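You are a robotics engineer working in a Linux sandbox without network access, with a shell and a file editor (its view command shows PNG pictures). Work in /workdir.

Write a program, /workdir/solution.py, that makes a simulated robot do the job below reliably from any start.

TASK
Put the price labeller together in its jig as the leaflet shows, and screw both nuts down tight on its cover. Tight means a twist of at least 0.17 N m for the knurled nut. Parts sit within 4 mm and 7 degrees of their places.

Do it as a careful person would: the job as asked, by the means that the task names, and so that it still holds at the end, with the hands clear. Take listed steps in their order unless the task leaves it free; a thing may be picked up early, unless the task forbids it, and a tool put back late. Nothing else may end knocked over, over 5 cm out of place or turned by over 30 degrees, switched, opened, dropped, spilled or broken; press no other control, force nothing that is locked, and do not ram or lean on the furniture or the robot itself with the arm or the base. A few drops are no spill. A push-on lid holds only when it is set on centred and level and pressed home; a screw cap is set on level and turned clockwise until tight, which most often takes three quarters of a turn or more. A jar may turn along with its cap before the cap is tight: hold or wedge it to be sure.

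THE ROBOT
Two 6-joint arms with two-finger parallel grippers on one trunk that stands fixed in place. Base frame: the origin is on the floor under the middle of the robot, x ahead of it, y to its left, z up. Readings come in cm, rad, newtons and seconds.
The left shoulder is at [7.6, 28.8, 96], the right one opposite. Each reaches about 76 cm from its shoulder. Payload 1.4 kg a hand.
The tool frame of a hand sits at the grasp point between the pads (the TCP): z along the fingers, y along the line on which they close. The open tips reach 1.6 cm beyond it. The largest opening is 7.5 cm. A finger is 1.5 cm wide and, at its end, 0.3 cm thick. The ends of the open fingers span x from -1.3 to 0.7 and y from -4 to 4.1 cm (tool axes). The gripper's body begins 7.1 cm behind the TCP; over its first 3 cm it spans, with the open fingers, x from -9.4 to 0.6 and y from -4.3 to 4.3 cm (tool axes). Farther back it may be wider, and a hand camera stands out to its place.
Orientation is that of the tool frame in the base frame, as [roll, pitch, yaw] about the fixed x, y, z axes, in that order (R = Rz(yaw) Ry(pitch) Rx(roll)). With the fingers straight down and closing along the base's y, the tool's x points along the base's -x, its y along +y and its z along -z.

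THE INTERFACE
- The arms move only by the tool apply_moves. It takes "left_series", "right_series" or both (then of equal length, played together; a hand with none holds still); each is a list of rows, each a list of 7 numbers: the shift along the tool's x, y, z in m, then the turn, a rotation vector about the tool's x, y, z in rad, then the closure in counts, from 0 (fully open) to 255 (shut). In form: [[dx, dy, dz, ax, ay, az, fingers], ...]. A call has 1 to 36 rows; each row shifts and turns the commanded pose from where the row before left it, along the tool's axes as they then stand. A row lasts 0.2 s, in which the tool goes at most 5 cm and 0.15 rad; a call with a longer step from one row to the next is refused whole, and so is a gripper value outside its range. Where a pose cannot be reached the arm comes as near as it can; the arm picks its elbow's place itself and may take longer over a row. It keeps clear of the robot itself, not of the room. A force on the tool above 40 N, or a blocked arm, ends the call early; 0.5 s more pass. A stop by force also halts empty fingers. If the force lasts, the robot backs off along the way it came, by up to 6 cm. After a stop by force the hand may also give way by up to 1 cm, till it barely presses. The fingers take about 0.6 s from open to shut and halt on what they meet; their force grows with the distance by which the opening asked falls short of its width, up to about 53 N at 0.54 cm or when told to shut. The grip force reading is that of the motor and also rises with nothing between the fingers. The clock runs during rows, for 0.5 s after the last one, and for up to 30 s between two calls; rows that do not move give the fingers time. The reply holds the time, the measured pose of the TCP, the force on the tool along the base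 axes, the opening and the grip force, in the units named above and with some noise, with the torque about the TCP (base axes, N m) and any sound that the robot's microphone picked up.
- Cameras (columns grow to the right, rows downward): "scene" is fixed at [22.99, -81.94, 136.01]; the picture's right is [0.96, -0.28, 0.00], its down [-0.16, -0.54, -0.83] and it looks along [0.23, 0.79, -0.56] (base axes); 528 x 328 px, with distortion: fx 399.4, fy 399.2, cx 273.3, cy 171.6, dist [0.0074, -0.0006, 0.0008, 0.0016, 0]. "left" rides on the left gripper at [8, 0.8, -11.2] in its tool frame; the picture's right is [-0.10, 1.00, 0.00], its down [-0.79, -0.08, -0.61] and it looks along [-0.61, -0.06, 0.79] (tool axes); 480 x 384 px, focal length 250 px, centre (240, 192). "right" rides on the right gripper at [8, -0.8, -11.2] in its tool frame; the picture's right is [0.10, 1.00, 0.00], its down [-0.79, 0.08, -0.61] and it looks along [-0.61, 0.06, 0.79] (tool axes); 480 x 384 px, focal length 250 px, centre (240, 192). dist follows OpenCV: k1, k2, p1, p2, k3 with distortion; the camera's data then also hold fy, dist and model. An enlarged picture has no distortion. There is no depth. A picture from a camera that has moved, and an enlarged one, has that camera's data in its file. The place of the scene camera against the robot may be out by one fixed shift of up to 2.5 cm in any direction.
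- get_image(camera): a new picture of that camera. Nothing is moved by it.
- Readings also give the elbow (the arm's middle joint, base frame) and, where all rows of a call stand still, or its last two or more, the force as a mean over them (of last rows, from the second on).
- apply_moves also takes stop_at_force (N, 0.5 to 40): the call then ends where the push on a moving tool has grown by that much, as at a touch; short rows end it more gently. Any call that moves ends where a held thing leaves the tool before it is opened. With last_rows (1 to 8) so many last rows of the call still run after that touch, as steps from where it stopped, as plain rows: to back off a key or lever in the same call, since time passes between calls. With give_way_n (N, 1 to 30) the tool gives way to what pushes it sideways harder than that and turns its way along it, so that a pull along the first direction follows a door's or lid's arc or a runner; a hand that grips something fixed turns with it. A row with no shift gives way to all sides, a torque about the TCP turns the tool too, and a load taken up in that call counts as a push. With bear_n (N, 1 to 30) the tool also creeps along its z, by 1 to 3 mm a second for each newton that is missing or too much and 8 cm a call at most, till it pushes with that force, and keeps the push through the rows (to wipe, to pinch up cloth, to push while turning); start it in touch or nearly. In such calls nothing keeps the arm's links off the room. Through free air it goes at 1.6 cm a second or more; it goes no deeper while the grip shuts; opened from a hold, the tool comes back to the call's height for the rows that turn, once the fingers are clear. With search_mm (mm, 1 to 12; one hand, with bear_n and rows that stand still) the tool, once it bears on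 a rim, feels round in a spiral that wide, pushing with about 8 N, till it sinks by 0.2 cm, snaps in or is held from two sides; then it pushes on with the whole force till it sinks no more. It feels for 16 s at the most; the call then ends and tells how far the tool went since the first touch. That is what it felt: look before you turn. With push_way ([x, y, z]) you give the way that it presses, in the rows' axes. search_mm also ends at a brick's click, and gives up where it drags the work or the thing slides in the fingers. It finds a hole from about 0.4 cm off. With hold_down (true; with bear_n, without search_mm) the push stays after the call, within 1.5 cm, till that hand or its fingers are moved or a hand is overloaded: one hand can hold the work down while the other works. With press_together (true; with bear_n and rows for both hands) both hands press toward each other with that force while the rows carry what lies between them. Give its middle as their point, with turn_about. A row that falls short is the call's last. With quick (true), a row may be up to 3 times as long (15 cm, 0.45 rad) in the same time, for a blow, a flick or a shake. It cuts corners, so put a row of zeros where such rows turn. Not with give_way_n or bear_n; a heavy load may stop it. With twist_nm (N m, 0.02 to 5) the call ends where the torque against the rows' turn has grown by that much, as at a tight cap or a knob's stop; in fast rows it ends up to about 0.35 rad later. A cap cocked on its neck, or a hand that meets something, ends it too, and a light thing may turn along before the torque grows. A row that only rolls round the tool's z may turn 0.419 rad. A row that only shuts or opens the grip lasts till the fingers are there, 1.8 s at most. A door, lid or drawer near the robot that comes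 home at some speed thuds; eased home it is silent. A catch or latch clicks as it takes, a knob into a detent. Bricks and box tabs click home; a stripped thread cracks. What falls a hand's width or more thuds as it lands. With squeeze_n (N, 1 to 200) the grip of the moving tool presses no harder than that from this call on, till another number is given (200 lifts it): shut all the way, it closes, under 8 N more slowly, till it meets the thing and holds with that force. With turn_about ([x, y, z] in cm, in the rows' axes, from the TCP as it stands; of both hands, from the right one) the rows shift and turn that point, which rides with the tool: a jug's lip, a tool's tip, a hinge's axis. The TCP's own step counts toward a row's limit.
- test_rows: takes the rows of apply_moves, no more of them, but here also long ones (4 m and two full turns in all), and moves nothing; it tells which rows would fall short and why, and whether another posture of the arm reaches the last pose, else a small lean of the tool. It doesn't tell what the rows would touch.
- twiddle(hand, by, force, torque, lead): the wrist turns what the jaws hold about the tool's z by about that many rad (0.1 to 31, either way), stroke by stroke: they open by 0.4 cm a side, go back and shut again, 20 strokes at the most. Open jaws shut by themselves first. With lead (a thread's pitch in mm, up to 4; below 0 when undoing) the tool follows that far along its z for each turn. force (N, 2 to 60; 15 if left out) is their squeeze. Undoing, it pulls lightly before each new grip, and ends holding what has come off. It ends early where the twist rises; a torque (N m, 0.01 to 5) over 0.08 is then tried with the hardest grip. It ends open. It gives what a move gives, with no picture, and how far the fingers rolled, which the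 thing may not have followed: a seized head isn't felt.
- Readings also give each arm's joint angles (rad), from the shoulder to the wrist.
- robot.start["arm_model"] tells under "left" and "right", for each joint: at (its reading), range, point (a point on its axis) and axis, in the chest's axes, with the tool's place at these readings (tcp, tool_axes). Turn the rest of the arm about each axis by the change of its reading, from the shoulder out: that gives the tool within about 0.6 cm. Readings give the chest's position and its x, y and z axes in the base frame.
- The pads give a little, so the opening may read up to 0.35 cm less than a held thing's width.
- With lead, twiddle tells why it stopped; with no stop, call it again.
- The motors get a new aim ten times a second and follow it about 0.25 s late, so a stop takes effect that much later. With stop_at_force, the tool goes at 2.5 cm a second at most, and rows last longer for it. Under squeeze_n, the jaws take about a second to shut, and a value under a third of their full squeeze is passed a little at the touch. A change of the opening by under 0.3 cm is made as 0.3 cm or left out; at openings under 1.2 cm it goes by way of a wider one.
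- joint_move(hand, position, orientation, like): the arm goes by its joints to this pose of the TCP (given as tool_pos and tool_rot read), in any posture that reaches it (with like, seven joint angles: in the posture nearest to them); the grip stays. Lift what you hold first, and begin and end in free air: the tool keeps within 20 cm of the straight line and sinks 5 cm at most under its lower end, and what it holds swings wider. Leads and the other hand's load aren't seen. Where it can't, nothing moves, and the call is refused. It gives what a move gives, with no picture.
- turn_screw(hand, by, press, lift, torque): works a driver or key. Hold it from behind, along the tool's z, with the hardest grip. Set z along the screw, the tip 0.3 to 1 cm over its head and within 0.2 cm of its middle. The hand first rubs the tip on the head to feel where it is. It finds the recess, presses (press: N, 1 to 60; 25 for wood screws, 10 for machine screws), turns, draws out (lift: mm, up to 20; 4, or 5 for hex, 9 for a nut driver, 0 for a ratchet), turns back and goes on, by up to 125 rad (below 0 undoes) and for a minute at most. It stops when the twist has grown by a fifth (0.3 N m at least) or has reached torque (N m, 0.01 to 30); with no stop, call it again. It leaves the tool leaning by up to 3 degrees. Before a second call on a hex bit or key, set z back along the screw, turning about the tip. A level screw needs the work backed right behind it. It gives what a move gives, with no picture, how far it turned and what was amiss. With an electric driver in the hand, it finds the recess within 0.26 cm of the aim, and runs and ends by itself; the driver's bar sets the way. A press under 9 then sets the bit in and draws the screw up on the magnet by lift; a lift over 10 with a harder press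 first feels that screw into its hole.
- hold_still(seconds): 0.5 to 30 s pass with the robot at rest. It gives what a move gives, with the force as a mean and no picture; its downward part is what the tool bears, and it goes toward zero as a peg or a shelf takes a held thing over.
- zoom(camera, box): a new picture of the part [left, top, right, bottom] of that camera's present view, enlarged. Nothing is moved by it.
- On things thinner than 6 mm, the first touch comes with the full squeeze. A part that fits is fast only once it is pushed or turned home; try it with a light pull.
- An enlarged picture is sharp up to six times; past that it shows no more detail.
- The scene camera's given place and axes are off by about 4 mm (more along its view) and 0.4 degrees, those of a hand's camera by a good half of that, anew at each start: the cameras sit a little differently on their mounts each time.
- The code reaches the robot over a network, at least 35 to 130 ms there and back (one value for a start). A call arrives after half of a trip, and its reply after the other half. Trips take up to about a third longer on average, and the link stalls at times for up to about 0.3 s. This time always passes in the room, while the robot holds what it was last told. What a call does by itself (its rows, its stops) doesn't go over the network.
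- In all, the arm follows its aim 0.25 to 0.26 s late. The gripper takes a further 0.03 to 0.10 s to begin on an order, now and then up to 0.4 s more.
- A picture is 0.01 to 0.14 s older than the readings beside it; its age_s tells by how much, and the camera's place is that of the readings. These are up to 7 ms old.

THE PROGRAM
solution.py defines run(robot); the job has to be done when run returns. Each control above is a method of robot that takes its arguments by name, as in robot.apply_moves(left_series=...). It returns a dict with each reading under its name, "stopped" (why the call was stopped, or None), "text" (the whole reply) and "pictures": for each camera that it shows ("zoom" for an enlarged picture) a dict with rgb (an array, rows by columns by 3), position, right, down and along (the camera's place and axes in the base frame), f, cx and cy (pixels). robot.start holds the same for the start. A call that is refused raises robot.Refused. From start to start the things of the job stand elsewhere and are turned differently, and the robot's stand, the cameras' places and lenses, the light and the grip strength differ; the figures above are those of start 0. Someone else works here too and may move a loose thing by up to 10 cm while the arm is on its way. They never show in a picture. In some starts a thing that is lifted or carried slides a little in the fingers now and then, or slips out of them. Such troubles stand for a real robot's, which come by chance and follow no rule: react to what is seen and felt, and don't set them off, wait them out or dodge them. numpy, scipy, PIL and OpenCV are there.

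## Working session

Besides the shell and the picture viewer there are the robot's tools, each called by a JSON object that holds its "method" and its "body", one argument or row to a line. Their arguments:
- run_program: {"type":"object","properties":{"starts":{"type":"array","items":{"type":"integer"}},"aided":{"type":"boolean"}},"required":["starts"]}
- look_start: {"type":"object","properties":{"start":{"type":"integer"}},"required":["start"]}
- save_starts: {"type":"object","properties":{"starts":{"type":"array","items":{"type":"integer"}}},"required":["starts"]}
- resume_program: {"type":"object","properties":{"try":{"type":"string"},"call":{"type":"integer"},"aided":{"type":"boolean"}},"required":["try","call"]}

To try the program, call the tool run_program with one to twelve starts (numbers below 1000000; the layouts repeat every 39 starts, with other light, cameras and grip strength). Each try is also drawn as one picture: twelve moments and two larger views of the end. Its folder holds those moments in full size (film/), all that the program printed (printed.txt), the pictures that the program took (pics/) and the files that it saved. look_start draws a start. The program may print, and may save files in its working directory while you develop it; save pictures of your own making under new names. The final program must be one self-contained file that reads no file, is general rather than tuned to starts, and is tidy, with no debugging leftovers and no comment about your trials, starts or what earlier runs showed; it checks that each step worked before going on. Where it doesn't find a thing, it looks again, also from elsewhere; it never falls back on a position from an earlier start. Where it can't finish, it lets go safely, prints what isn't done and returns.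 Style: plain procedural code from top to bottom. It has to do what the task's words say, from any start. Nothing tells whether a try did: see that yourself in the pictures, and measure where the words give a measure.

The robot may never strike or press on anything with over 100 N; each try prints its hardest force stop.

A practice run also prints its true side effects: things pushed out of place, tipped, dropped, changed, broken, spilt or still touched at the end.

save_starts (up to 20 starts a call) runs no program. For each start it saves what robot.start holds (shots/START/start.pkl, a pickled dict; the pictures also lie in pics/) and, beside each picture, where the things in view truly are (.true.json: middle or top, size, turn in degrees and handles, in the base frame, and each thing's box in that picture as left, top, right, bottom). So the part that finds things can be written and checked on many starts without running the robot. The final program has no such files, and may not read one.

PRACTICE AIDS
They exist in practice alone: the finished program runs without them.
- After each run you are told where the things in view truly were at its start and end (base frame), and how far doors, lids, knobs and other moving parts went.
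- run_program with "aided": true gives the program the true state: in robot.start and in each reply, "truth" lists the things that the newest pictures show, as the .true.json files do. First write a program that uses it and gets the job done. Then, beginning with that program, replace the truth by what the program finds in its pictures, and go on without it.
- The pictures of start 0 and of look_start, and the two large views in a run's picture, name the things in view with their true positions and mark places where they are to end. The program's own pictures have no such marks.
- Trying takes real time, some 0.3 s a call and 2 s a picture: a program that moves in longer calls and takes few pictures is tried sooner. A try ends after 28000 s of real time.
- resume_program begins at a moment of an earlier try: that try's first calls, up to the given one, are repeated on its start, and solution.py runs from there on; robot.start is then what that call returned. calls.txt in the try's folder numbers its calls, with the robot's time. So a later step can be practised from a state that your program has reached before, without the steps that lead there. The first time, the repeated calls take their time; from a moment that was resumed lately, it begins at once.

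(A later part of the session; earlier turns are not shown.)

View /workdir/runs/039_start29/film.png

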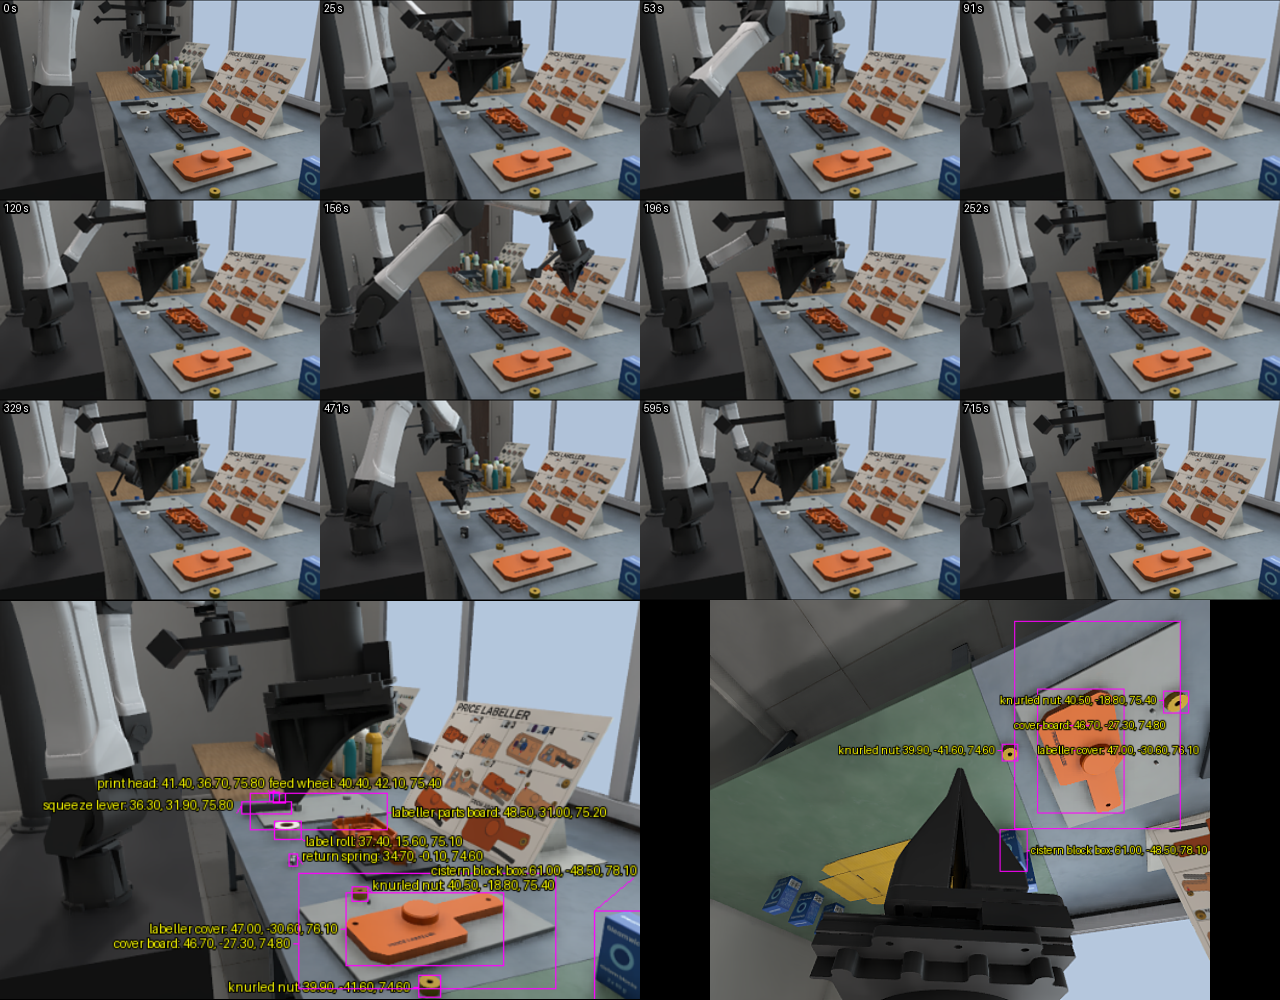

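```bash
cd /workdir; tail -n +150 runs/039_start29/calls.txt | paste - - - - - - | cut -c1-220; ls runs/039_start29/pics | wc -l; cat src/h_do.py
```

```text
150 246.7 s zoom	151 251.9 s apply_moves	152 255.3 s apply_moves	153 255.3 s zoom	154 258.9 s apply_moves	155 259.0 s zoom
156 265.7 s apply_moves	157 265.8 s zoom	158 269.4 s apply_moves	159 269.4 s zoom	160 276.4 s apply_moves	161 280.4 s apply_moves
162 280.6 s zoom	163 284.1 s apply_moves	164 284.2 s zoom	165 309.1 s apply_moves	166 310.7 s apply_moves	167 314.4 s apply_moves
168 316.8 s apply_moves	169 316.8 s zoom	170 318.6 s apply_moves	171 320.3 s apply_moves	172 322.3 s apply_moves	173 324.4 s apply_moves
174 324.4 s zoom	175 328.6 s apply_moves	176 331.7 s apply_moves	177 334.0 s apply_moves	178 335.6 s apply_moves	179 336.9 s apply_moves
180 339.2 s apply_moves	181 340.6 s apply_moves	182 343.9 s apply_moves	183 344.0 s zoom	184 347.4 s apply_moves	185 347.4 s zoom
186 362.7 s apply_moves	187 364.7 s apply_moves	188 367.0 s apply_moves	189 367.1 s zoom	190 368.9 s apply_moves	191 370.6 s apply_moves
192 372.6 s apply_moves	193 374.7 s apply_moves	194 374.7 s zoom	195 378.7 s apply_moves	196 381.1 s apply_moves	197 383.4 s apply_moves
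198 384.7 s apply_moves	199 385.8 s apply_moves	200 387.9 s apply_moves	201 389.3 s apply_moves	202 392.0 s apply_moves	203 392.1 s zoom
204 395.6 s apply_moves	205 395.7 s zoom	206 422.8 s apply_moves	207 424.3 s apply_moves	208 428.9 s apply_moves	209 431.2 s apply_moves
210 431.3 s zoom	211 433.1 s apply_moves	212 434.8 s apply_moves	213 436.5 s apply_moves	214 438.8 s apply_moves	215 441.1 s apply_moves
216 441.2 s zoom	217 444.4 s apply_moves	218 446.7 s apply_moves	219 448.4 s apply_moves	220 449.4 s apply_moves	221 450.7 s apply_moves
222 452.9 s apply_moves	223 454.2 s apply_moves	224 456.8 s apply_moves	225 456.8 s zoom	226 460.4 s apply_moves	227 460.4 s zoom
228 466.1 s apply_moves	229 466.2 s zoom	230 471.0 s apply_moves	231 471.0 s zoom	232 474.4 s apply_moves	233 474.4 s zoom
234 483.1 s apply_moves	235 484.4 s apply_moves	236 488.6 s apply_moves	237 490.9 s apply_moves	238 491.0 s zoom	239 492.8 s apply_moves
240 494.5 s apply_moves	241 496.7 s apply_moves	242 499.1 s apply_moves	243 499.1 s zoom	244 504.9 s apply_moves	245 507.8 s apply_moves
246 509.8 s apply_moves	247 510.8 s apply_moves	248 511.9 s apply_moves	249 514.0 s apply_moves	250 515.4 s apply_moves	251 518.5 s apply_moves
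252 518.6 s zoom	253 522.1 s apply_moves	254 522.2 s zoom	255 534.7 s apply_moves	256 537.5 s apply_moves	257 539.8 s apply_moves
258 539.9 s zoom	259 541.6 s apply_moves	260 543.4 s apply_moves	261 545.3 s apply_moves	262 548.1 s apply_moves	263 548.1 s zoom
264 552.5 s apply_moves	265 555.0 s apply_moves	266 557.1 s apply_moves	267 558.2 s apply_moves	268 559.6 s apply_moves	269 561.7 s apply_moves
270 563.1 s apply_moves	271 565.2 s apply_moves	272 565.3 s zoom	273 568.9 s apply_moves	274 568.9 s zoom	275 576.7 s apply_moves
276 579.9 s apply_moves	277 582.2 s apply_moves	278 582.2 s zoom	279 584.1 s apply_moves	280 585.9 s apply_moves	281 587.9 s apply_moves
282 590.3 s apply_moves	283 590.3 s zoom	284 595.0 s apply_moves	285 598.0 s apply_moves	286 600.6 s apply_moves	287 603.1 s apply_moves
288 604.3 s apply_moves	289 606.6 s apply_moves	290 608.0 s apply_moves	291 611.5 s apply_moves	292 611.6 s zoom	293 615.0 s apply_moves
294 615.0 s zoom	295 632.1 s apply_moves	296 634.5 s apply_moves	297 636.9 s apply_moves	298 636.9 s zoom	299 638.7 s apply_moves
300 640.4 s apply_moves	301 642.4 s apply_moves	302 645.2 s apply_moves	303 645.2 s zoom	304 649.6 s apply_moves	305 652.2 s apply_moves
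306 654.1 s apply_moves	307 655.2 s apply_moves	308 656.5 s apply_moves	309 658.7 s apply_moves	310 660.0 s apply_moves	311 663.0 s apply_moves
312 663.0 s zoom	313 666.6 s apply_moves	314 666.6 s zoom	315 673.8 s apply_moves	316 676.3 s apply_moves	317 678.6 s apply_moves
318 678.7 s zoom	319 680.5 s apply_moves	320 682.2 s apply_moves	321 684.2 s apply_moves	322 686.9 s apply_moves	323 687.0 s zoom
324 691.9 s apply_moves	325 694.4 s apply_moves	326 696.5 s apply_moves	327 697.5 s apply_moves	328 698.8 s apply_moves	329 701.2 s apply_moves
330 702.5 s apply_moves	331 705.7 s apply_moves	332 705.7 s zoom	333 709.3 s apply_moves	334 709.3 s zoom	335 714.1 s apply_moves
336 715.0 s apply_moves					
250

# ---------------------------------------------------------------- taking, carrying and placing

# How far aside, below and above its seat, and how far turned, a part may be seen to lie.
SEATED = {"nut": (0.6, 1.0, 0.55, 0.25), "spring": (0.7, 0.6, 0.35, 0.1)}


def sight_part(scene, arm, part, pose, spread, reach, axes=np.eye(3), pivot=None):
    """The part's pose from one new picture, or None if it does not show near the given one."""
    kind, blockers = part["kind"], blockers_of(scene, part)
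    pivot = middle_of(kind, pose) if pivot is None else pivot
    view = look(arm, carry(pose, part["shape"]["points"]), 10 + 12 * reach)
    for wider in (1, 2.5):
        seen, score = fit_part(kind, pose, [view], wider * np.array(spread), wider * reach, blockers, axes, pivot)
        if kind == "spring":
            start = pose if arm["load"] is part else seen
            seen, score = fit_coils(start, view, wider * np.minimum(spread, 0.15), blockers, axes, pivot)
        if score > 0.55:
            return seen
    return None


def sight_load(scene, arm):
    """See how the part lies between the fingers. Tells whether it shows there."""
    pose, part = tool(arm), arm["load"]
    tilt = min(0.08, 0.4 / size_of(part["kind"]))
    spin = tilt if part["kind"] == "cover" else 0.015
    seen = sight_part(scene, arm, part, pose @ arm["held"], [0.15, 0.05, 0.15, spin, tilt, spin], 0.45, pose[:3, :3],
                      carry(pose, (0.1, 0, 1.2)))
    if seen is not None:
        arm["held"] = inverse(pose) @ seen
    return seen is not None


def holding(arm):
    return arm["load"] is not None and arm["width"] > 0.5


def let_go(scene, arm, margin):
    """Stop pressing, and open the fingers by so much."""
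    relax(arm)
    part, arm["load"] = arm["load"], None
    if part is not None:
        note(scene, part, upright(part["kind"], tool(arm) @ arm["held"]))
    set_fingers(arm, arm["width"] + 0.1 + margin)


def lifts_case(scene, arm):
    """Lift the hand a little out of the case. If the case comes along, set it back and tell so."""
    low = tool(arm)
    if low[2, 3] > TABLE + 7 or not on_jig(scene, low[:3, 3]):
        return False
    move(arm, shifted(low, 1.0 * way_in(low)), 0.5)
    here = tool(arm)[:3, 3]
    if carry(sight_jig(scene, arm, here - low[:3, 3]) @ inverse(scene["jig"]), here)[2] < here[2] + 0.45:
        return False
    move(arm, low, 0.3)
    return True


def rise(scene, arm):
    """Go up to the height of travel, first the way in which things slide out of the fingers."""
    if arm["goal"][2, 3] < CARRY_HEIGHT - 0.5:
        top = lifted(arm["goal"])
        for margin in (0.6, 0.6, 1.0):
            if not lifts_case(scene, arm):
                break
            let_go(scene, arm, margin)
        if abs(arm["goal"][2, 1]) > 0.1:
            move(arm, shifted(arm["goal"], 2 * way_in(arm["goal"])))
        move(arm, top)


def take(scene, part, way):
    """Close the fingers on the part as planned. Tells whether they hold it."""
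    arm, grasp, kind = take_turn(scene, way["arm"]), way["grasp"], part["kind"]
    goal = way["pose"] @ grasp["pose"]
    over = (part["points"][:, 2].max() + 0.9 - carry(goal, (0.1, 0, 1.6))[2]) * way_in(goal)
    set_fingers(arm, way["opening"])
    if swing(arm, lifted(shifted(goal, over))):
        return False
    tilt, seen = min(0.03, 0.15 / size_of(kind)), None
    for higher in (0, 3, 6):
        pose = shifted(goal, over + higher * UP)
        if seen is None and reachable(arm, pose) and not approach(arm, pose):
            seen = sight_part(scene, arm, part, part["pose"], [0.25, 0.25, 0.12, tilt, tilt, 2 * tilt], 0.6)
    if not arm["in_step"] or seen is None or np.any(np.array(unlike(kind, seen, part["pose"])) > (0.9, 0.2)):
        return False
    goal = seen @ inverse(part["pose"]) @ goal
    if approach(arm, shifted(goal, over)) or not settle(arm, goal, 0.13, 0.3):
        return False
    off = (inverse(tool(arm)) @ goal)[:3, 3] * (1, 0, 1)
    set_fingers(arm, 0, HANDLING[kind]["squeeze"])
    part["handled"] = True
    if abs(arm["width"] + 0.1 - grasp["width"]) > 0.4:
        set_fingers(arm, way["opening"])
        return False
    arm.update(load=part, held=frame(off) @ inverse(grasp["pose"]), haven=shifted(goal, 0.1 * UP))
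    note(scene, part, None)
    return True


def pick(scene, part, way):
    """Take the part and lift it. Tells whether it came up."""
    arm = way["arm"]
    if take(scene, part, way):
        rise(scene, arm)
    return arm["in_step"] and holding(arm)


def draw_back(arm):
    """Take the open fingers off a part that the other hand holds."""
    move(arm, shifted(arm["goal"], 6 * way_in(arm["goal"])))
    park(arm)


def hand_over(scene, part, way):
    """Hold the part out to the other hand, which puts it down upright. Tells whether that hand got it."""
    giver, taker = way["arm"], way["then"]["arm"]
    aimed = way["goal"] @ inverse(giver["held"])
    if swing(giver, lifted(aimed)) or approach(giver, aimed) or not holding(giver) or not sight_load(scene, giver):
        return False
    note(scene, part, tool(giver) @ giver["held"])
    hand = new_thing("hand", hand_shape(round(giver["width"], 1)), tool(giver))
    scene["things"].append(hand)
    passed = take(scene, part, dict(way["then"], pose=part["pose"]))
    if not passed:
        draw_back(taker)
    scene["things"][:] = others(scene["things"], hand)
    note(scene, part, None)
    if passed:
        giver["load"] = None
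        set_fingers(giver, 3.5)
        draw_back(giver)
        sight_load(scene, taker)
        taker["haven"] = stop_for_load(taker, way["then"])
        set_down(scene, taker, taker["haven"])
    return passed


def height_over(arm, goal):
    """How far the held part is above this pose of it."""
    kind = arm["load"]["kind"]
    return middle_of(kind, tool(arm) @ arm["held"])[2] - middle_of(kind, goal)[2]


def sight_seat(scene, arm, seat):
    """The seat as the arm reckons it in its present posture."""
    return sight_jig(scene, arm) @ inverse(scene["jig"]) @ seat


def hover(scene, arm, seat, height):
    """Bring the held part exactly over its seat, by sight. Gives the seat as the arm reckons it here, or None."""
    goal = seat
    for extra in (0.5, 0.0, 0.0):
        aimed = goal @ inverse(arm["held"])
        if approach(arm, shifted(aimed, (height + extra) * UP)) or not holding(arm) or not sight_load(scene, arm):
            return None
        if seat_for_load(scene, arm, [seat]) is None:
            return None
        goal = sight_seat(scene, arm, seat)
        if not extra and np.linalg.norm((goal @ inverse(arm["held"]) - aimed)[:3, 3]) < 0.08:
            break
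    return None if approach(arm, shifted(goal @ inverse(arm["held"]), height * UP)) else goal


def seat_for_load(scene, arm, seats):
    """The best of these poses for the part as it now lies in the fingers, or None if the hand has no room there."""
    grasp = {"pose": inverse(arm["held"]), "width": arm["width"]}
    seat = best_hold(arm, scene["things"], [shifted(seat, 0.3 * UP) for seat in seats], grasp, (0.4,))[1]
    return None if seat is None else shifted(seat, -0.3 * UP)


def feel_round(arm, reach):
    """Keep pressing and rub the held part round in a widening spiral, so that it drops in where it can."""
    pose, share = arm["goal"], np.linspace(0, 1, 30)
    radius = np.minimum(1.6 * share, 5 - 5 * share).clip(0, 1)
    offsets = radius[:, None] * np.c_[np.cos(19 * share), np.sin(19 * share), 0 * share]
    return play(arm, [angles_for(arm, shifted(pose, offset * reach)) + arm["trail"] for offset in offsets])


def insert(scene, arm, seat):
    """Lower the held part on to its seat. Tells whether it went in."""
    kind = arm["load"]["kind"]
    entry = HANDLING[kind]["entry"]
    # The cover is hollow, so the studs reach its holes well after they have passed its edge.
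    caught = 0.6 if kind == "cover" else entry - 0.8
    for _ in range(4):
        goal = hover(scene, arm, seat, entry + 0.45)
        if goal is None:
            return False
        aimed = goal @ inverse(arm["held"])
        for height in (caught, -0.3) if caught > 0 else (-0.3,):
            stopped = move(arm, shifted(aimed, height * UP), 0.5)
            if not stopped and (height_over(arm, goal) > max(height, 0) + 0.36 or kind == "spring"):
                stopped = feel_round(arm, np.array([0.3, 0.7, 0]) if kind == "spring" else 0.5)
            if stopped or height_over(arm, goal) > max(height, 0) + 0.42:
                break
        else:
            return holding(arm)
        if not holding(arm) or lifts_case(scene, arm):
            return holding(arm)
        move(arm, shifted(aimed, (entry + 1.2) * UP))
    return False


def over_thread(scene, arm, seat):
    """How far the held nut is above the start of its thread, by sight."""
    sight_load(scene, arm)
    return height_over(arm, sight_seat(scene, arm, seat))


def start_nut(scene, arm, seat):
    """Set the held nut gently on its stud. Tells whether the thread took it; from then on it must not be lifted."""
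    for _ in range(7):
        goal = hover(scene, arm, seat, 0.7)
        if goal is None:
            return False
        aimed = goal @ inverse(arm["held"])
        move(arm, shifted(aimed, -0.45 * UP), 0.2, squeeze_n=8)
        height = over_thread(scene, arm, seat)
        for reach in (0.4, 0.6):
            if height > 0.06 and holding(arm) and not feel_round(arm, reach):
                height = over_thread(scene, arm, seat)
        if not holding(arm) or height < 0.13:
            return holding(arm)
        before = height_over(arm, goal)
        move(arm, shifted(aimed, (before + 0.55) * UP), 0.3)
        if height_over(arm, goal) < before + 0.22:
            move(arm, aimed, 0.3)
            return holding(arm)
        move(arm, shifted(aimed, 1.5 * UP), squeeze_n=HANDLING["nut"]["squeeze"])
    return False


def nut_height(nut):
    """How far the nut on its stud still is from the cover."""
    return nut["pose"][2, 3] - TABLE - NUT_DOWN


def note_upside_down(scene, nut):
    """The thread takes only one face of a nut; the other way up, the nut slides down the stud and spins freely."""
    note(scene, nut, upright("nut", nut["pose"] @ spun("nut", (np.pi, 0, 0))))


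def stop_for_load(arm, way):
    """The tool's pose for putting the part down as planned; with the hand as planned, if it cannot turn enough."""
    aimed, planned = way["goal"] @ inverse(arm["held"]), way["goal"] @ way["grasp"]["pose"]
    if reachable(arm, aimed, 0.02) and reachable(arm, lifted(aimed)):
        return aimed
    lowest = [carry(pose @ arm["held"], arm["load"]["shape"]["points"])[:, 2].min() for pose in (aimed, planned)]
    return shifted(planned, (lowest[0] - lowest[1]) * UP)


def set_down(scene, arm, aimed):
    """Lower the held part to this pose of the tool."""
    rise(scene, arm)
    if holding(arm) and not swing(arm, lifted(aimed)) and not approach(arm, shifted(aimed, 1.0 * UP)):
        move(arm, aimed, 0.5)


def is_seated(scene, part):
    if not part["found"] or part["pose"][2, 2] < 0:
        return False
    kind, seat = part["kind"], scene["jig"] @ part["seat"]
    off = middle_of(kind, part["pose"]) - middle_of(kind, seat)
    aside, below, above, angle = SEATED.get(kind, (0.35, 0.4, 0.3, 0.09))
    return np.linalg.norm(off[:2]) < aside and -below < off[2] < above and unlike(kind, part["pose"], seat)[1] < angle


def locate(scene, part, pose):
    """Find the part again, at this pose if it is there. Near its seat, a doubtful look is repeated from elsewhere."""
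    seat = scene["jig"] @ part["seat"]
    found = examine(scene, part, pose, FAIR)
    if unlike(part["kind"], part["pose"], seat)[0] < 1.5 and pose[2, 2] > 0 and not (found and is_seated(scene, part)):
        found = examine(scene, part, seat, FAIR) or found
    return found or search(scene, part, middle_of(part["kind"], pose))


def deliver(scene, part, way):
    """Bring the lifted part where the plan wants it. Tells whether it got there."""
    arm = way["arm"]
    if "then" in way:
        return hand_over(scene, part, way)
    if not way["seats"]:
        part["stops"] += 1
        set_down(scene, arm, stop_for_load(arm, way))
        return True
    seat = seat_for_load(scene, arm, alike_poses(part["kind"], way["goal"]))
    fit = start_nut if part["kind"] == "nut" else insert
    return seat is not None and not swing(arm, lifted(seat @ inverse(arm["held"]))) and fit(scene, arm, seat)


def bring(scene, part, way):
    """One go at the part; if that fails, it is put back where it lay."""
    arm = way["arm"]
    if not (pick(scene, part, way) and sight_load(scene, arm) and deliver(scene, part, way)):
        arm["mishaps"].append(way["pose"] @ way["grasp"]["pose"])
        if holding(arm):
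            set_down(scene, arm, arm["haven"])
    for arm in scene["arms"]:
        if arm["load"] is not None:
            let_go(scene, arm, 0.6)
        rise(scene, arm)


def check(scene, part):
    """Look again at a part that was on its seat, and put it back if it has moved."""
    locate(scene, part, part["pose"])
    return assemble(scene, part)


def assemble(scene, part):
    """Work on the part until it is seen on its seat."""
    for _ in range(8):
        if not part["found"] and not search(scene, part, scene["jig"][:3, 3]):
            return False
        if is_seated(scene, part):
            break
        way = plan(scene, part)
        if way is not None:
            bring(scene, part, way)
        locate(scene, part, part["pose"])
        if part["kind"] == "nut" and is_seated(scene, part) and nut_height(part) < 0.27:
            note_upside_down(scene, part)
    part["done"] = is_seated(scene, part)
    return part["done"]
```

```bash
cd /workdir; cat src/g_plan.py; cat src/y_scene.py src/z_run.py
```

```text
# ---------------------------------------------------------------- choosing how to take a part and where to bring it

# The block that the fingers take (its pose in the part and its half sizes), heights for the fingertips over its
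# underside with their costs, the squeeze in N, and how high over its seat the part first meets what guides it.
HANDLING = {kind: dict(zip(("block", "half", "tips", "squeeze", "entry"), values)) for kind, values in {
    "print head": (flat(0, 0, 0.8), (1.77, 1.175, 0.77), {0.8: 0, 0.4: 0.1, 1.05: 0.8}, 20, 0.64),
    "ink roller": (flat(0, 0, 1.0), (0.75, 0.75, 1.0), {0.6: 0, 0.9: 0.1, 1.2: 0.25, 1.45: 1.2}, 12, 2.16),
    "feed wheel": (flat(0, 0, 1.0), (1.28, 1.28, 1.0), {0.6: 0, 0.9: 0.1, 1.2: 0.25, 1.45: 1.2}, 20, 2.16),
    "lever": (flat(-0.33, -4.98, 0.98, -0.094), (0.55, 6.0, 0.97), {0.5: 0, 0.95: 0.1, 1.3: 1.0}, 30, 2.16),
    "spring": (flat(0, 0, 0.6), (0.6, 2.0, 0.6), {0.2: 0, 0.35: 1.2}, 15, 0.78),
    "label roll": (flat(0, 0, 1.09), (2.8, 2.8, 1.09), {0.7: 0, 1.1: 0.1, 1.5: 0.25}, 15, 1.98),
    "cover": (flat(*BOSS, 1.94), (2.5, 2.5, 0.645), {0.22: 0}, 45, 2.2),
    "nut": (flat(0, 0, 0.6), (1.18, 1.18, 0.6), {0.28: 0, 0.5: 1.2, 0.7: 1.8}, 20, 0.25)}.items()}
ALONG_LEVER = np.array([(-0.1, -4.2, 0), (0, 0, 0), (-0.05, 3.4, 0)])
PITCHES = np.radians(np.r_[-28:43:7, 46:62:3])
CARRY_HEIGHT = TABLE + 9.3


def tip_pose(pitch, tip):
    """The tool's pose with its fingers astride the origin and ending so high over it."""
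    rotation = hand_turn(0, pitch)
    near, far = rotation @ (0.7, 0, 1.6), rotation @ (-0.45, 0, 1.6)
    return frame((-near[0] - np.clip(0.57 - 0.65 * pitch, 0, 0.9), 0, tip - min(near[2], far[2])), rotation)


def grasps(kind, pose):
    """Ways to hold the part from above as it lies: the tool's pose in the part's frame, the width held, a cost."""
    block, half = HANDLING[kind]["block"], HANDLING[kind]["half"]
    axes, found = np.eye(3), []
    for k, up in [(k, sign * axes[k]) for k in range(3) for sign in (1, -1)]:
        if (pose @ block)[2, :3] @ up < 0.6 or half[k] > 3:
            continue
        standing = up[2] > 0
        spots = ALONG_LEVER if kind == "lever" and k == 0 else np.zeros((1, 3))
        closing = [sign * axes[j] for j in range(3) for sign in (1, -1) if j != k and half[j] < 3]
        if k == 2 and (kind in ROUND or kind == "cover"):
            closing = [axes[1]]
        for across, spot in itertools.product(closing, spots):
            hold = block @ frame(spot - half[k] * up, np.c_[np.cross(across, up), across, up])
            tips = HANDLING[kind]["tips"] if standing else {half[k] - 0.45: 0, half[k] - 0.28: 0.1}
            if not standing and (kind not in ROUND or k == 2 or across[2]):
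                tips[2 * half[k] - 0.7] = 1.5
            for tip, cost in tips.items():
                found += [{"pose": hold @ tip_pose(pitch, tip), "width": 2 * abs(across @ half), "middle": hold[:3, 3],
                           "cost": cost} for pitch in PITCHES]
    return found


@functools.lru_cache(maxsize=None)
def symmetries(kind):
    """Moves of a part in its own frame that leave it as it was."""
    if kind in ROUND:
        return [flat(0, 0, 0, yaw) for yaw in np.radians(np.arange(0, 360, 10))]
    if kind == "spring":
        return [spun(kind, (0, roll, 0)) @ flat(0, 0, 0, yaw)
                for roll in (0, 0.2, -0.2, 0.4, -0.4) for yaw in (0, np.pi)]
    return [np.eye(4)]


def on_boss(grasp):
    """The cover's round boss can be held from any side."""
    boss = HANDLING["cover"]["block"]
    return [dict(grasp, pose=boss @ flat(0, 0, 0, yaw) @ inverse(boss) @ grasp["pose"])
            for yaw in np.radians(np.arange(0, 360, 10))]


def lifted(pose):
    return shifted(pose, max(2.5, CARRY_HEIGHT - pose[2, 3]) * UP)


def strain(arm, pose):
    """How awkward a pose is for the arm, with the way up from it; infinite where it is out of reach."""
    if pose[2, 2] > -0.25 or not reachable(arm, pose, 0.06) or not reachable(arm, lifted(pose), 0.03):
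        return np.inf
    angles = angles_for(arm, pose)
    mishaps = sum(np.linalg.norm(pose[:3, 3] - other[:3, 3]) < 2 and np.linalg.norm(pose[:3, :3] - other[:3, :3]) < 0.5
                  for other in arm["mishaps"])
    return (0.7 * abs(np.arcsin(pose[2, 0]) + 0.12) + abs(pose[2, 1]) + 0.1 * abs(angles[5]) + 0.2 * abs(angles[4])
            + 1.2 * max(0.0, 1.05 - angles[2]) + 2 * max(0.0, 0.2 - slack(arm, angles)) + 0.6 * mishaps)


def way_in(pose):
    """The steepest direction in which a part slides between the fingers."""
    return unit(UP - pose[2, 1] * pose[:3, 1])


def crowding(things, pose, opening):
    """How tight it is for the hand at and over this pose; infinite where it would touch something."""
    hand = hand_shape(round(opening, 1))
    gap = room(things, hand, pose)
    for height in (1.2, 3.5, 7.0):
        if gap > 0.09:
            gap = min(gap, room(things, hand, shifted(pose, height * way_in(pose))))
    return 2.5 * max(0.0, 0.45 - gap) if gap > 0.09 else np.inf


def best_hold(arm, things, poses, grasp, margins, limit=np.inf):
    """Of the part's poses, the one at which this grasp costs least: (cost, pose, opening of the fingers)."""
    best = (limit, None, None)
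    costs = [strain(arm, pose @ grasp["pose"]) for pose in poses]
    for k in np.argsort(costs):
        for rank, margin in enumerate(margins):
            if costs[k] + 0.5 * rank < best[0]:
                cost = costs[k] + 0.5 * rank + crowding(things, poses[k] @ grasp["pose"], grasp["width"] + margin)
                if cost < best[0]:
                    best = (cost, poses[k], grasp["width"] + margin)
    return best if best[1] is not None else (np.inf, None, None)


def alike_poses(kind, pose):
    return [pose @ symmetry for symmetry in symmetries(kind)] if abs(pose[2, 2]) > 0.6 else [pose]


def holds_at(scene, part, pose, picking):
    """Every way for either arm to hold the part at this pose, the cheapest first."""
    kind = part["kind"]
    things = scene["things"] if picking else others(scene["things"], part)
    choices = grasps(kind, pose)
    if kind == "cover":
        choices = [turned for grasp in choices for turned in on_boss(grasp)]
    found, margins = [], (1.2, 0.7) if picking else (0.6,)
    for arm in scene["arms"]:
        for grasp in choices:
            cost, at, opening = best_hold(arm, things, alike_poses(kind, pose), grasp, margins)
            if at is not None:
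                if kind == "spring" and not picking:
                    cost += 4 * max(0.0, -np.arcsin(grasp["pose"][2, 0]) - 0.3)
                found.append({"arm": arm, "grasp": grasp, "pose": at,
                              "opening": opening, "cost": cost + grasp["cost"]})
    return sorted(found, key=lambda hold: hold["cost"])


def holds_askew(scene, part, angle):
    """Holds for a part that lies across the hand's only reach: in closing, the fingers turn it by this angle."""
    pose, rest, found = part["pose"], others(scene["things"], part), []
    for arm, grasp, sign in itertools.product(scene["arms"], grasps(part["kind"], pose), (1, -1)):
        halfway, turned = (nudged(pose, np.r_[0, 0, 0, share * sign * angle * UP], carry(pose, grasp["middle"]))
                           for share in (0.5, 1))
        margins = [margin for margin in (2.0, 3.0, 4.0, 5.5) if grasp["width"] + margin <= 7.5]
        cost, at, opening = best_hold(arm, scene["things"], [turned], grasp, margins)
        if at is not None and all(room(rest, part["shape"], shifted(way, 0.3 * UP)) > 0.2 for way in (halfway, turned)):
            found.append({"arm": arm, "grasp": grasp, "pose": at, "opening": opening, "cost": cost + grasp["cost"]})
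    return sorted(found, key=lambda hold: hold["cost"])


def set_down_turns(kind, pose):
    """Orientations in which to put a part down so that it comes to lie better: (cost, as held, as it settles)."""
    if lean(pose) < 0.9:
        return [(0.0, np.eye(3), np.eye(3))]
    axes = [unit(np.cross(pose[:3, 2], UP))]
    if lean(pose) > 2.2:
        axes = [sign * pose[:3, k] for k in ((1,) if size_of(kind) > 5 else (0, 1)) for sign in (1, -1)]
    turns = [(2.5, pose[:3, :3], pose[:3, :3])]
    for axis in axes:
        whole = lean(pose) if lean(pose) < 2.2 else lean(pose) - np.pi / 2
        turns += [(2 * short, turn(axis * (whole - short)) @ pose[:3, :3], turn(axis * whole) @ pose[:3, :3])
                  for short in (0.0, 0.15, 0.28, 0.4)]
    return turns


def laid(things, kind, spot, rotation, gap):
    """The pose in which a part turned this way hangs so far over the spot."""
    pose = frame(rotation=rotation)
    lowest = carry(pose, SHAPES[kind]["points"])[:, 2].min()
    return shifted(pose, np.r_[spot[:2] - middle_of(kind, pose)[:2], support(things, spot) + gap - lowest])


def free_spots(scene, part, arms, count):
    """Places with room for the part that suit these arms, some way apart."""
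    things, size = others(scene["things"], part), min(size_of(part["kind"]), 4.0)
    spots = [carry(scene["jig"], (x, y, 0)) for x in np.arange(-20, 14, 2.0) for y in np.arange(-38, 39, 2.0)]
    spots.sort(key=lambda spot: sum(abs(np.linalg.norm((spot - arm["base"])[:2]) - 38) for arm in arms)
               + 0.1 * np.linalg.norm(spot - part["pose"][:3, 3]))
    pad, chosen = box_shape(-size - 1, size + 1, -size - 1, size + 1, 0, 0.6), []
    for spot in spots:
        level = {support(things, corner) for corner in around(spot, size + 1)}
        if (len(level) == 1 and spot[0] > 25 and all(np.linalg.norm(spot - other) > 5 for other in chosen)
                and room(things, pad, flat(*spot[:2], level.pop() + 0.3)) > 0.2):
            chosen.append(spot)
            if len(chosen) == count:
                break
    return chosen


def varied(holds, count):
    """The cheapest holds, with no two of them nearly the same."""
    chosen = []
    for hold in holds:
        gaps = (difference(hold["grasp"]["pose"], other["grasp"]["pose"]) for other in chosen)
        if len(chosen) < count and all(np.linalg.norm(gap[3:]) > 0.2 or np.linalg.norm(gap[:3]) > 3 for gap in gaps):
            chosen.append(hold)
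    return chosen


def plan_halfway(scene, part, picks, places):
    """The best way to put the part down where it can be taken better."""
    kind, things = part["kind"], others(scene["things"], part)
    best = {"cost": np.inf}
    lying = lean(part["pose"]) > 0.9
    for first in scene["arms"]:
        takes = varied([hold for hold in picks if hold["arm"] is first], 32 if lying else 6)
        for second in scene["arms"]:
            gives = varied([hold for hold in places if hold["arm"] is second], 5)
            for spot in free_spots(scene, part, (first, second), 5) if takes and (gives or not places) else []:
                for yaw in np.radians([0] if kind in ROUND and not lying else np.arange(0, 360, 20)):
                    for extra, held, settled in set_down_turns(kind, part["pose"]):
                        down = laid(things, kind, spot, turn(yaw * UP) @ held, 0.1)
                        rest = laid(things, kind, spot, turn(yaw * UP) @ settled, 0)
                        best = cheaper_halfway(best, part, things, (down, rest, extra), takes, gives)
    return best


def cheaper_halfway(best, part, things, stop, takes, gives):
    """The plan by way of this stop if it beats the best one so far, else that one."""
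    kind, (down, rest, extra) = part["kind"], stop
    least = gives[0]["cost"] if gives else 0.0
    if takes[0]["cost"] + extra + least >= best["cost"] or room(things, part["shape"], shifted(rest, 0.7 * UP)) < 0.6:
        return best
    downs = alike_poses(kind, down) if lean(part["pose"]) < 0.9 else [shifted(down, k * UP) for k in (0, 0.5, 1)]
    first = (best["cost"] - extra - least, None, None)
    for hold in [hold for hold in takes if abs((down @ hold["grasp"]["pose"])[2, 1]) < 0.45]:
        cost, at, _ = best_hold(hold["arm"], things, downs, hold["grasp"], (0.8,), first[0] - hold["cost"])
        first = (cost + hold["cost"], hold, at) if at is not None else first
    if first[1] is None:
        return best
    second = 4.0
    for give in gives if lean(rest) < 0.9 else []:
        second = min(second, give["cost"] + best_hold(give["arm"], things, alike_poses(kind, upright(kind, rest)),
                                                      give["grasp"], (1.2,), second - give["cost"])[0])
    cost = first[0] + extra + second
    return dict(first[1], cost=cost, goal=first[2], seats=False) if cost < best["cost"] else best


def plan_handover(scene, part, picks, places):
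    """The best way for one hand to hold the part out half turned, and for the other to put it down upright."""
    kind, best = part["kind"], {"cost": np.inf}
    poses = [flat(x, 0, TABLE + 13, yaw) @ frame(-middle_of(kind, np.eye(4))) @ spun(kind, (0, roll, 0))
             for x in (32, 38) for yaw in np.radians(np.arange(0, 360, 15)) for roll in (-0.95, -0.65, 0.65, 0.95)]
    for giver, taker in (scene["arms"], scene["arms"][::-1]):
        takes = [(grasp, np.array([strain(taker, pose @ grasp["pose"]) for pose in poses]))
                 for grasp in grasps(kind, np.eye(4)) if not grasp["cost"]]
        for give in varied([hold for hold in picks if hold["arm"] is giver], 24):
            costs = give["cost"] + np.array([strain(giver, pose @ give["grasp"]["pose"]) for pose in poses])
            for grasp, more in takes:
                cost, pose, opening = np.min(costs + more), poses[np.argmin(costs + more)], grasp["width"] + 2.4
                if cost < best["cost"]:
                    hand = new_thing("hand", hand_shape(3.5), pose @ give["grasp"]["pose"], 0.3)
                    cost += crowding([hand], pose @ grasp["pose"], opening)
                if cost < best["cost"]:
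                    second = {"arm": taker, "grasp": grasp, "opening": opening, "cost": 0.0}
                    best = dict(give, cost=cost, goal=pose, seats=False, then=second)
    if best["cost"] < np.inf:
        best["then"] = plan_halfway(scene, dict(part, pose=flat(*best["goal"][:3, 3])), [best["then"]], places)
    return best if best["cost"] < np.inf and best["then"]["cost"] < np.inf else None


def plan(scene, part):
    """The best way to bring the part to its seat, or nearer to that. None if it cannot be taken."""
    picks = holds_at(scene, part, part["pose"], True)
    places = holds_at(scene, part, scene["jig"] @ part["seat"], False)
    for angle in (0.25, 0.5, 0.7, 0.9):
        picks = picks or holds_askew(scene, part, angle)
    if not picks:
        closer = others(scene["things"], scene["leaflet"]) + [dict(scene["leaflet"], berth=0.0)]
        picks = holds_at(dict(scene, things=closer), part, part["pose"], True)
    if part["kind"] == "lever" and 0.9 < lean(part["pose"]) < 2.2:
        handover = plan_handover(scene, part, picks, places)
        if handover is not None:
            return handover
    best = {"cost": np.inf}
    for source in picks:
        for place in places:
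            same = source["arm"] is place["arm"] and np.allclose(source["grasp"]["pose"], place["grasp"]["pose"])
            if same and source["cost"] + place["cost"] < best["cost"]:
                best = dict(source, cost=source["cost"] + place["cost"], goal=place["pose"], seats=True)
    if best["cost"] > 3.0 + 0.8 * part["stops"]:
        halfway = plan_halfway(scene, part, picks, places)
        best = halfway if halfway["cost"] + 0.3 + part["stops"] < best["cost"] else best
    return best if best["cost"] < np.inf else None

# ---------------------------------------------------------------- the job

SEATS = (("print head", flat(*POCKET, FLOOR - 0.02)), ("ink roller", flat(*ROLLER_PIN, FLOOR)),
         ("feed wheel", flat(*WHEEL_PIN, FLOOR)), ("lever", flat(*LEVER_PIN, FLOOR)), ("spring", flat(*CRADLE, 2.65)),
         ("label roll", flat(*HUB, FLOOR)), ("cover", flat(0, 0, RIM)), ("nut", flat(*STUDS[0], THREAD_START)),
         ("nut", flat(*STUDS[1], THREAD_START)))


def new_scene(robot):
    things = [new_thing("shelf", box_shape(0, 17, -46, 46, 83, 89.3), np.eye(4), 0.3)]
    parts = [{"kind": kind, "shape": SHAPES[kind], "berth": 0.0, "seat": seat, "found": False, "handled": False,
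              "done": False, "stops": 0, "looks": 0, "blanks": []} for kind, seat in SEATS]
    return {"things": things, "arms": [new_arm(robot, name, things) for name in HANDS], "parts": parts, "guesses": [],
            "case missed": 0}


def furnish(scene, jig):
    """Enter the case, and keep the hands off the leaflet behind it and the goods on both sides of the table."""
    scene.update(jig=jig, case=new_thing("case", CASE, jig),
                 leaflet=new_thing("leaflet", LEAFLET, jig @ flat(15, 0, 0), 0.6))
    scene["things"][1:] = [scene["case"], scene["leaflet"],
                           new_thing("goods", box_shape(8, 40, 50, 80, 0, 21), jig, 0.5),
                           new_thing("goods", box_shape(6, 40, -80, -45, 0, 9), jig, 0.5)]


def get_bearings(scene):
    """Find the jig, and learn from it how each arm's readings err."""
    for arm in scene["arms"]:
        park(arm)
    for arm in scene["arms"]:
        own = find_jig(take_turn(scene, arm))
        if own is None:
            return False
        anchored = "jig" in scene
        furnish(scene, scene.get("jig", own))
        jig = learn_errors(arm, scene["jig"], anchored)
        if jig is None:
            return False
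        furnish(scene, jig)
        park(arm)
        sight_fingers(arm)
    return True


def share_studs(scene):
    """Give each nut the stud on its own side."""
    first, second = scene["parts"][-2:]
    if first["found"] and second["found"] and first["pose"][1, 3] < second["pose"][1, 3]:
        first["seat"], second["seat"] = second["seat"], first["seat"]


def do_job(scene):
    """Go through the leaflet's steps. Gives what is not done."""
    parts = scene["parts"]
    inside, cover, nuts = parts[:6], parts[6], parts[7:]
    if not get_bearings(scene):
        return "the case was not found in its jig, so nothing is put together"
    find_furniture(scene)
    survey(scene)
    for part in inside:
        if not assemble(scene, part):
            return f"the {part['kind']} is not in its place, and the later steps are not done"
    for part in inside[:-1]:
        if not check(scene, part):
            return f"the {part['kind']} has left its place, and the cover and nuts are not put on"
    if not assemble(scene, cover):
        return "the cover is not on, and the nuts are not put on"
    share_studs(scene)
    loose = [nut for nut in nuts if not tighten(scene, nut)]
    if loose:
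        return f"{len(loose)} of the two nuts could not be screwed down tight"
    if not (locate(scene, cover, cover["pose"]) and is_seated(scene, cover)):
        return "both nuts are tight, but the cover is not seen to sit right"
    return None


def clear_hands(scene):
    """Put down what a hand still holds, and take both hands away."""
    for arm in scene["arms"]:
        part = arm["load"]
        if part is not None:
            on_stud = part["kind"] == "nut" and height_over(arm, scene["jig"] @ part["seat"]) < 0.4
            if holding(arm) and not on_stud:
                set_down(scene, arm, arm["haven"])
            let_go(scene, arm, 0.6)
        elif arm["closure"] == 255 and arm["width"] > 0.5:
            let_go(scene, arm, 0.6)
        rise(scene, arm)
        park(arm)


def run(robot):
    scene = new_scene(robot)
    try:
        undone = do_job(scene)
    except (robot.Refused, LookupError, ValueError, cv2.error) as trouble:
        left = ", ".join(part["kind"] for part in scene["parts"] if not part["done"] or part["kind"] == "nut")
        undone = f"{trouble}; still open: {left}"
    clear_hands(scene)
    print("The labeller is put together and both nuts are tight." if undone is None else f"Not done: {undone}.")
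```

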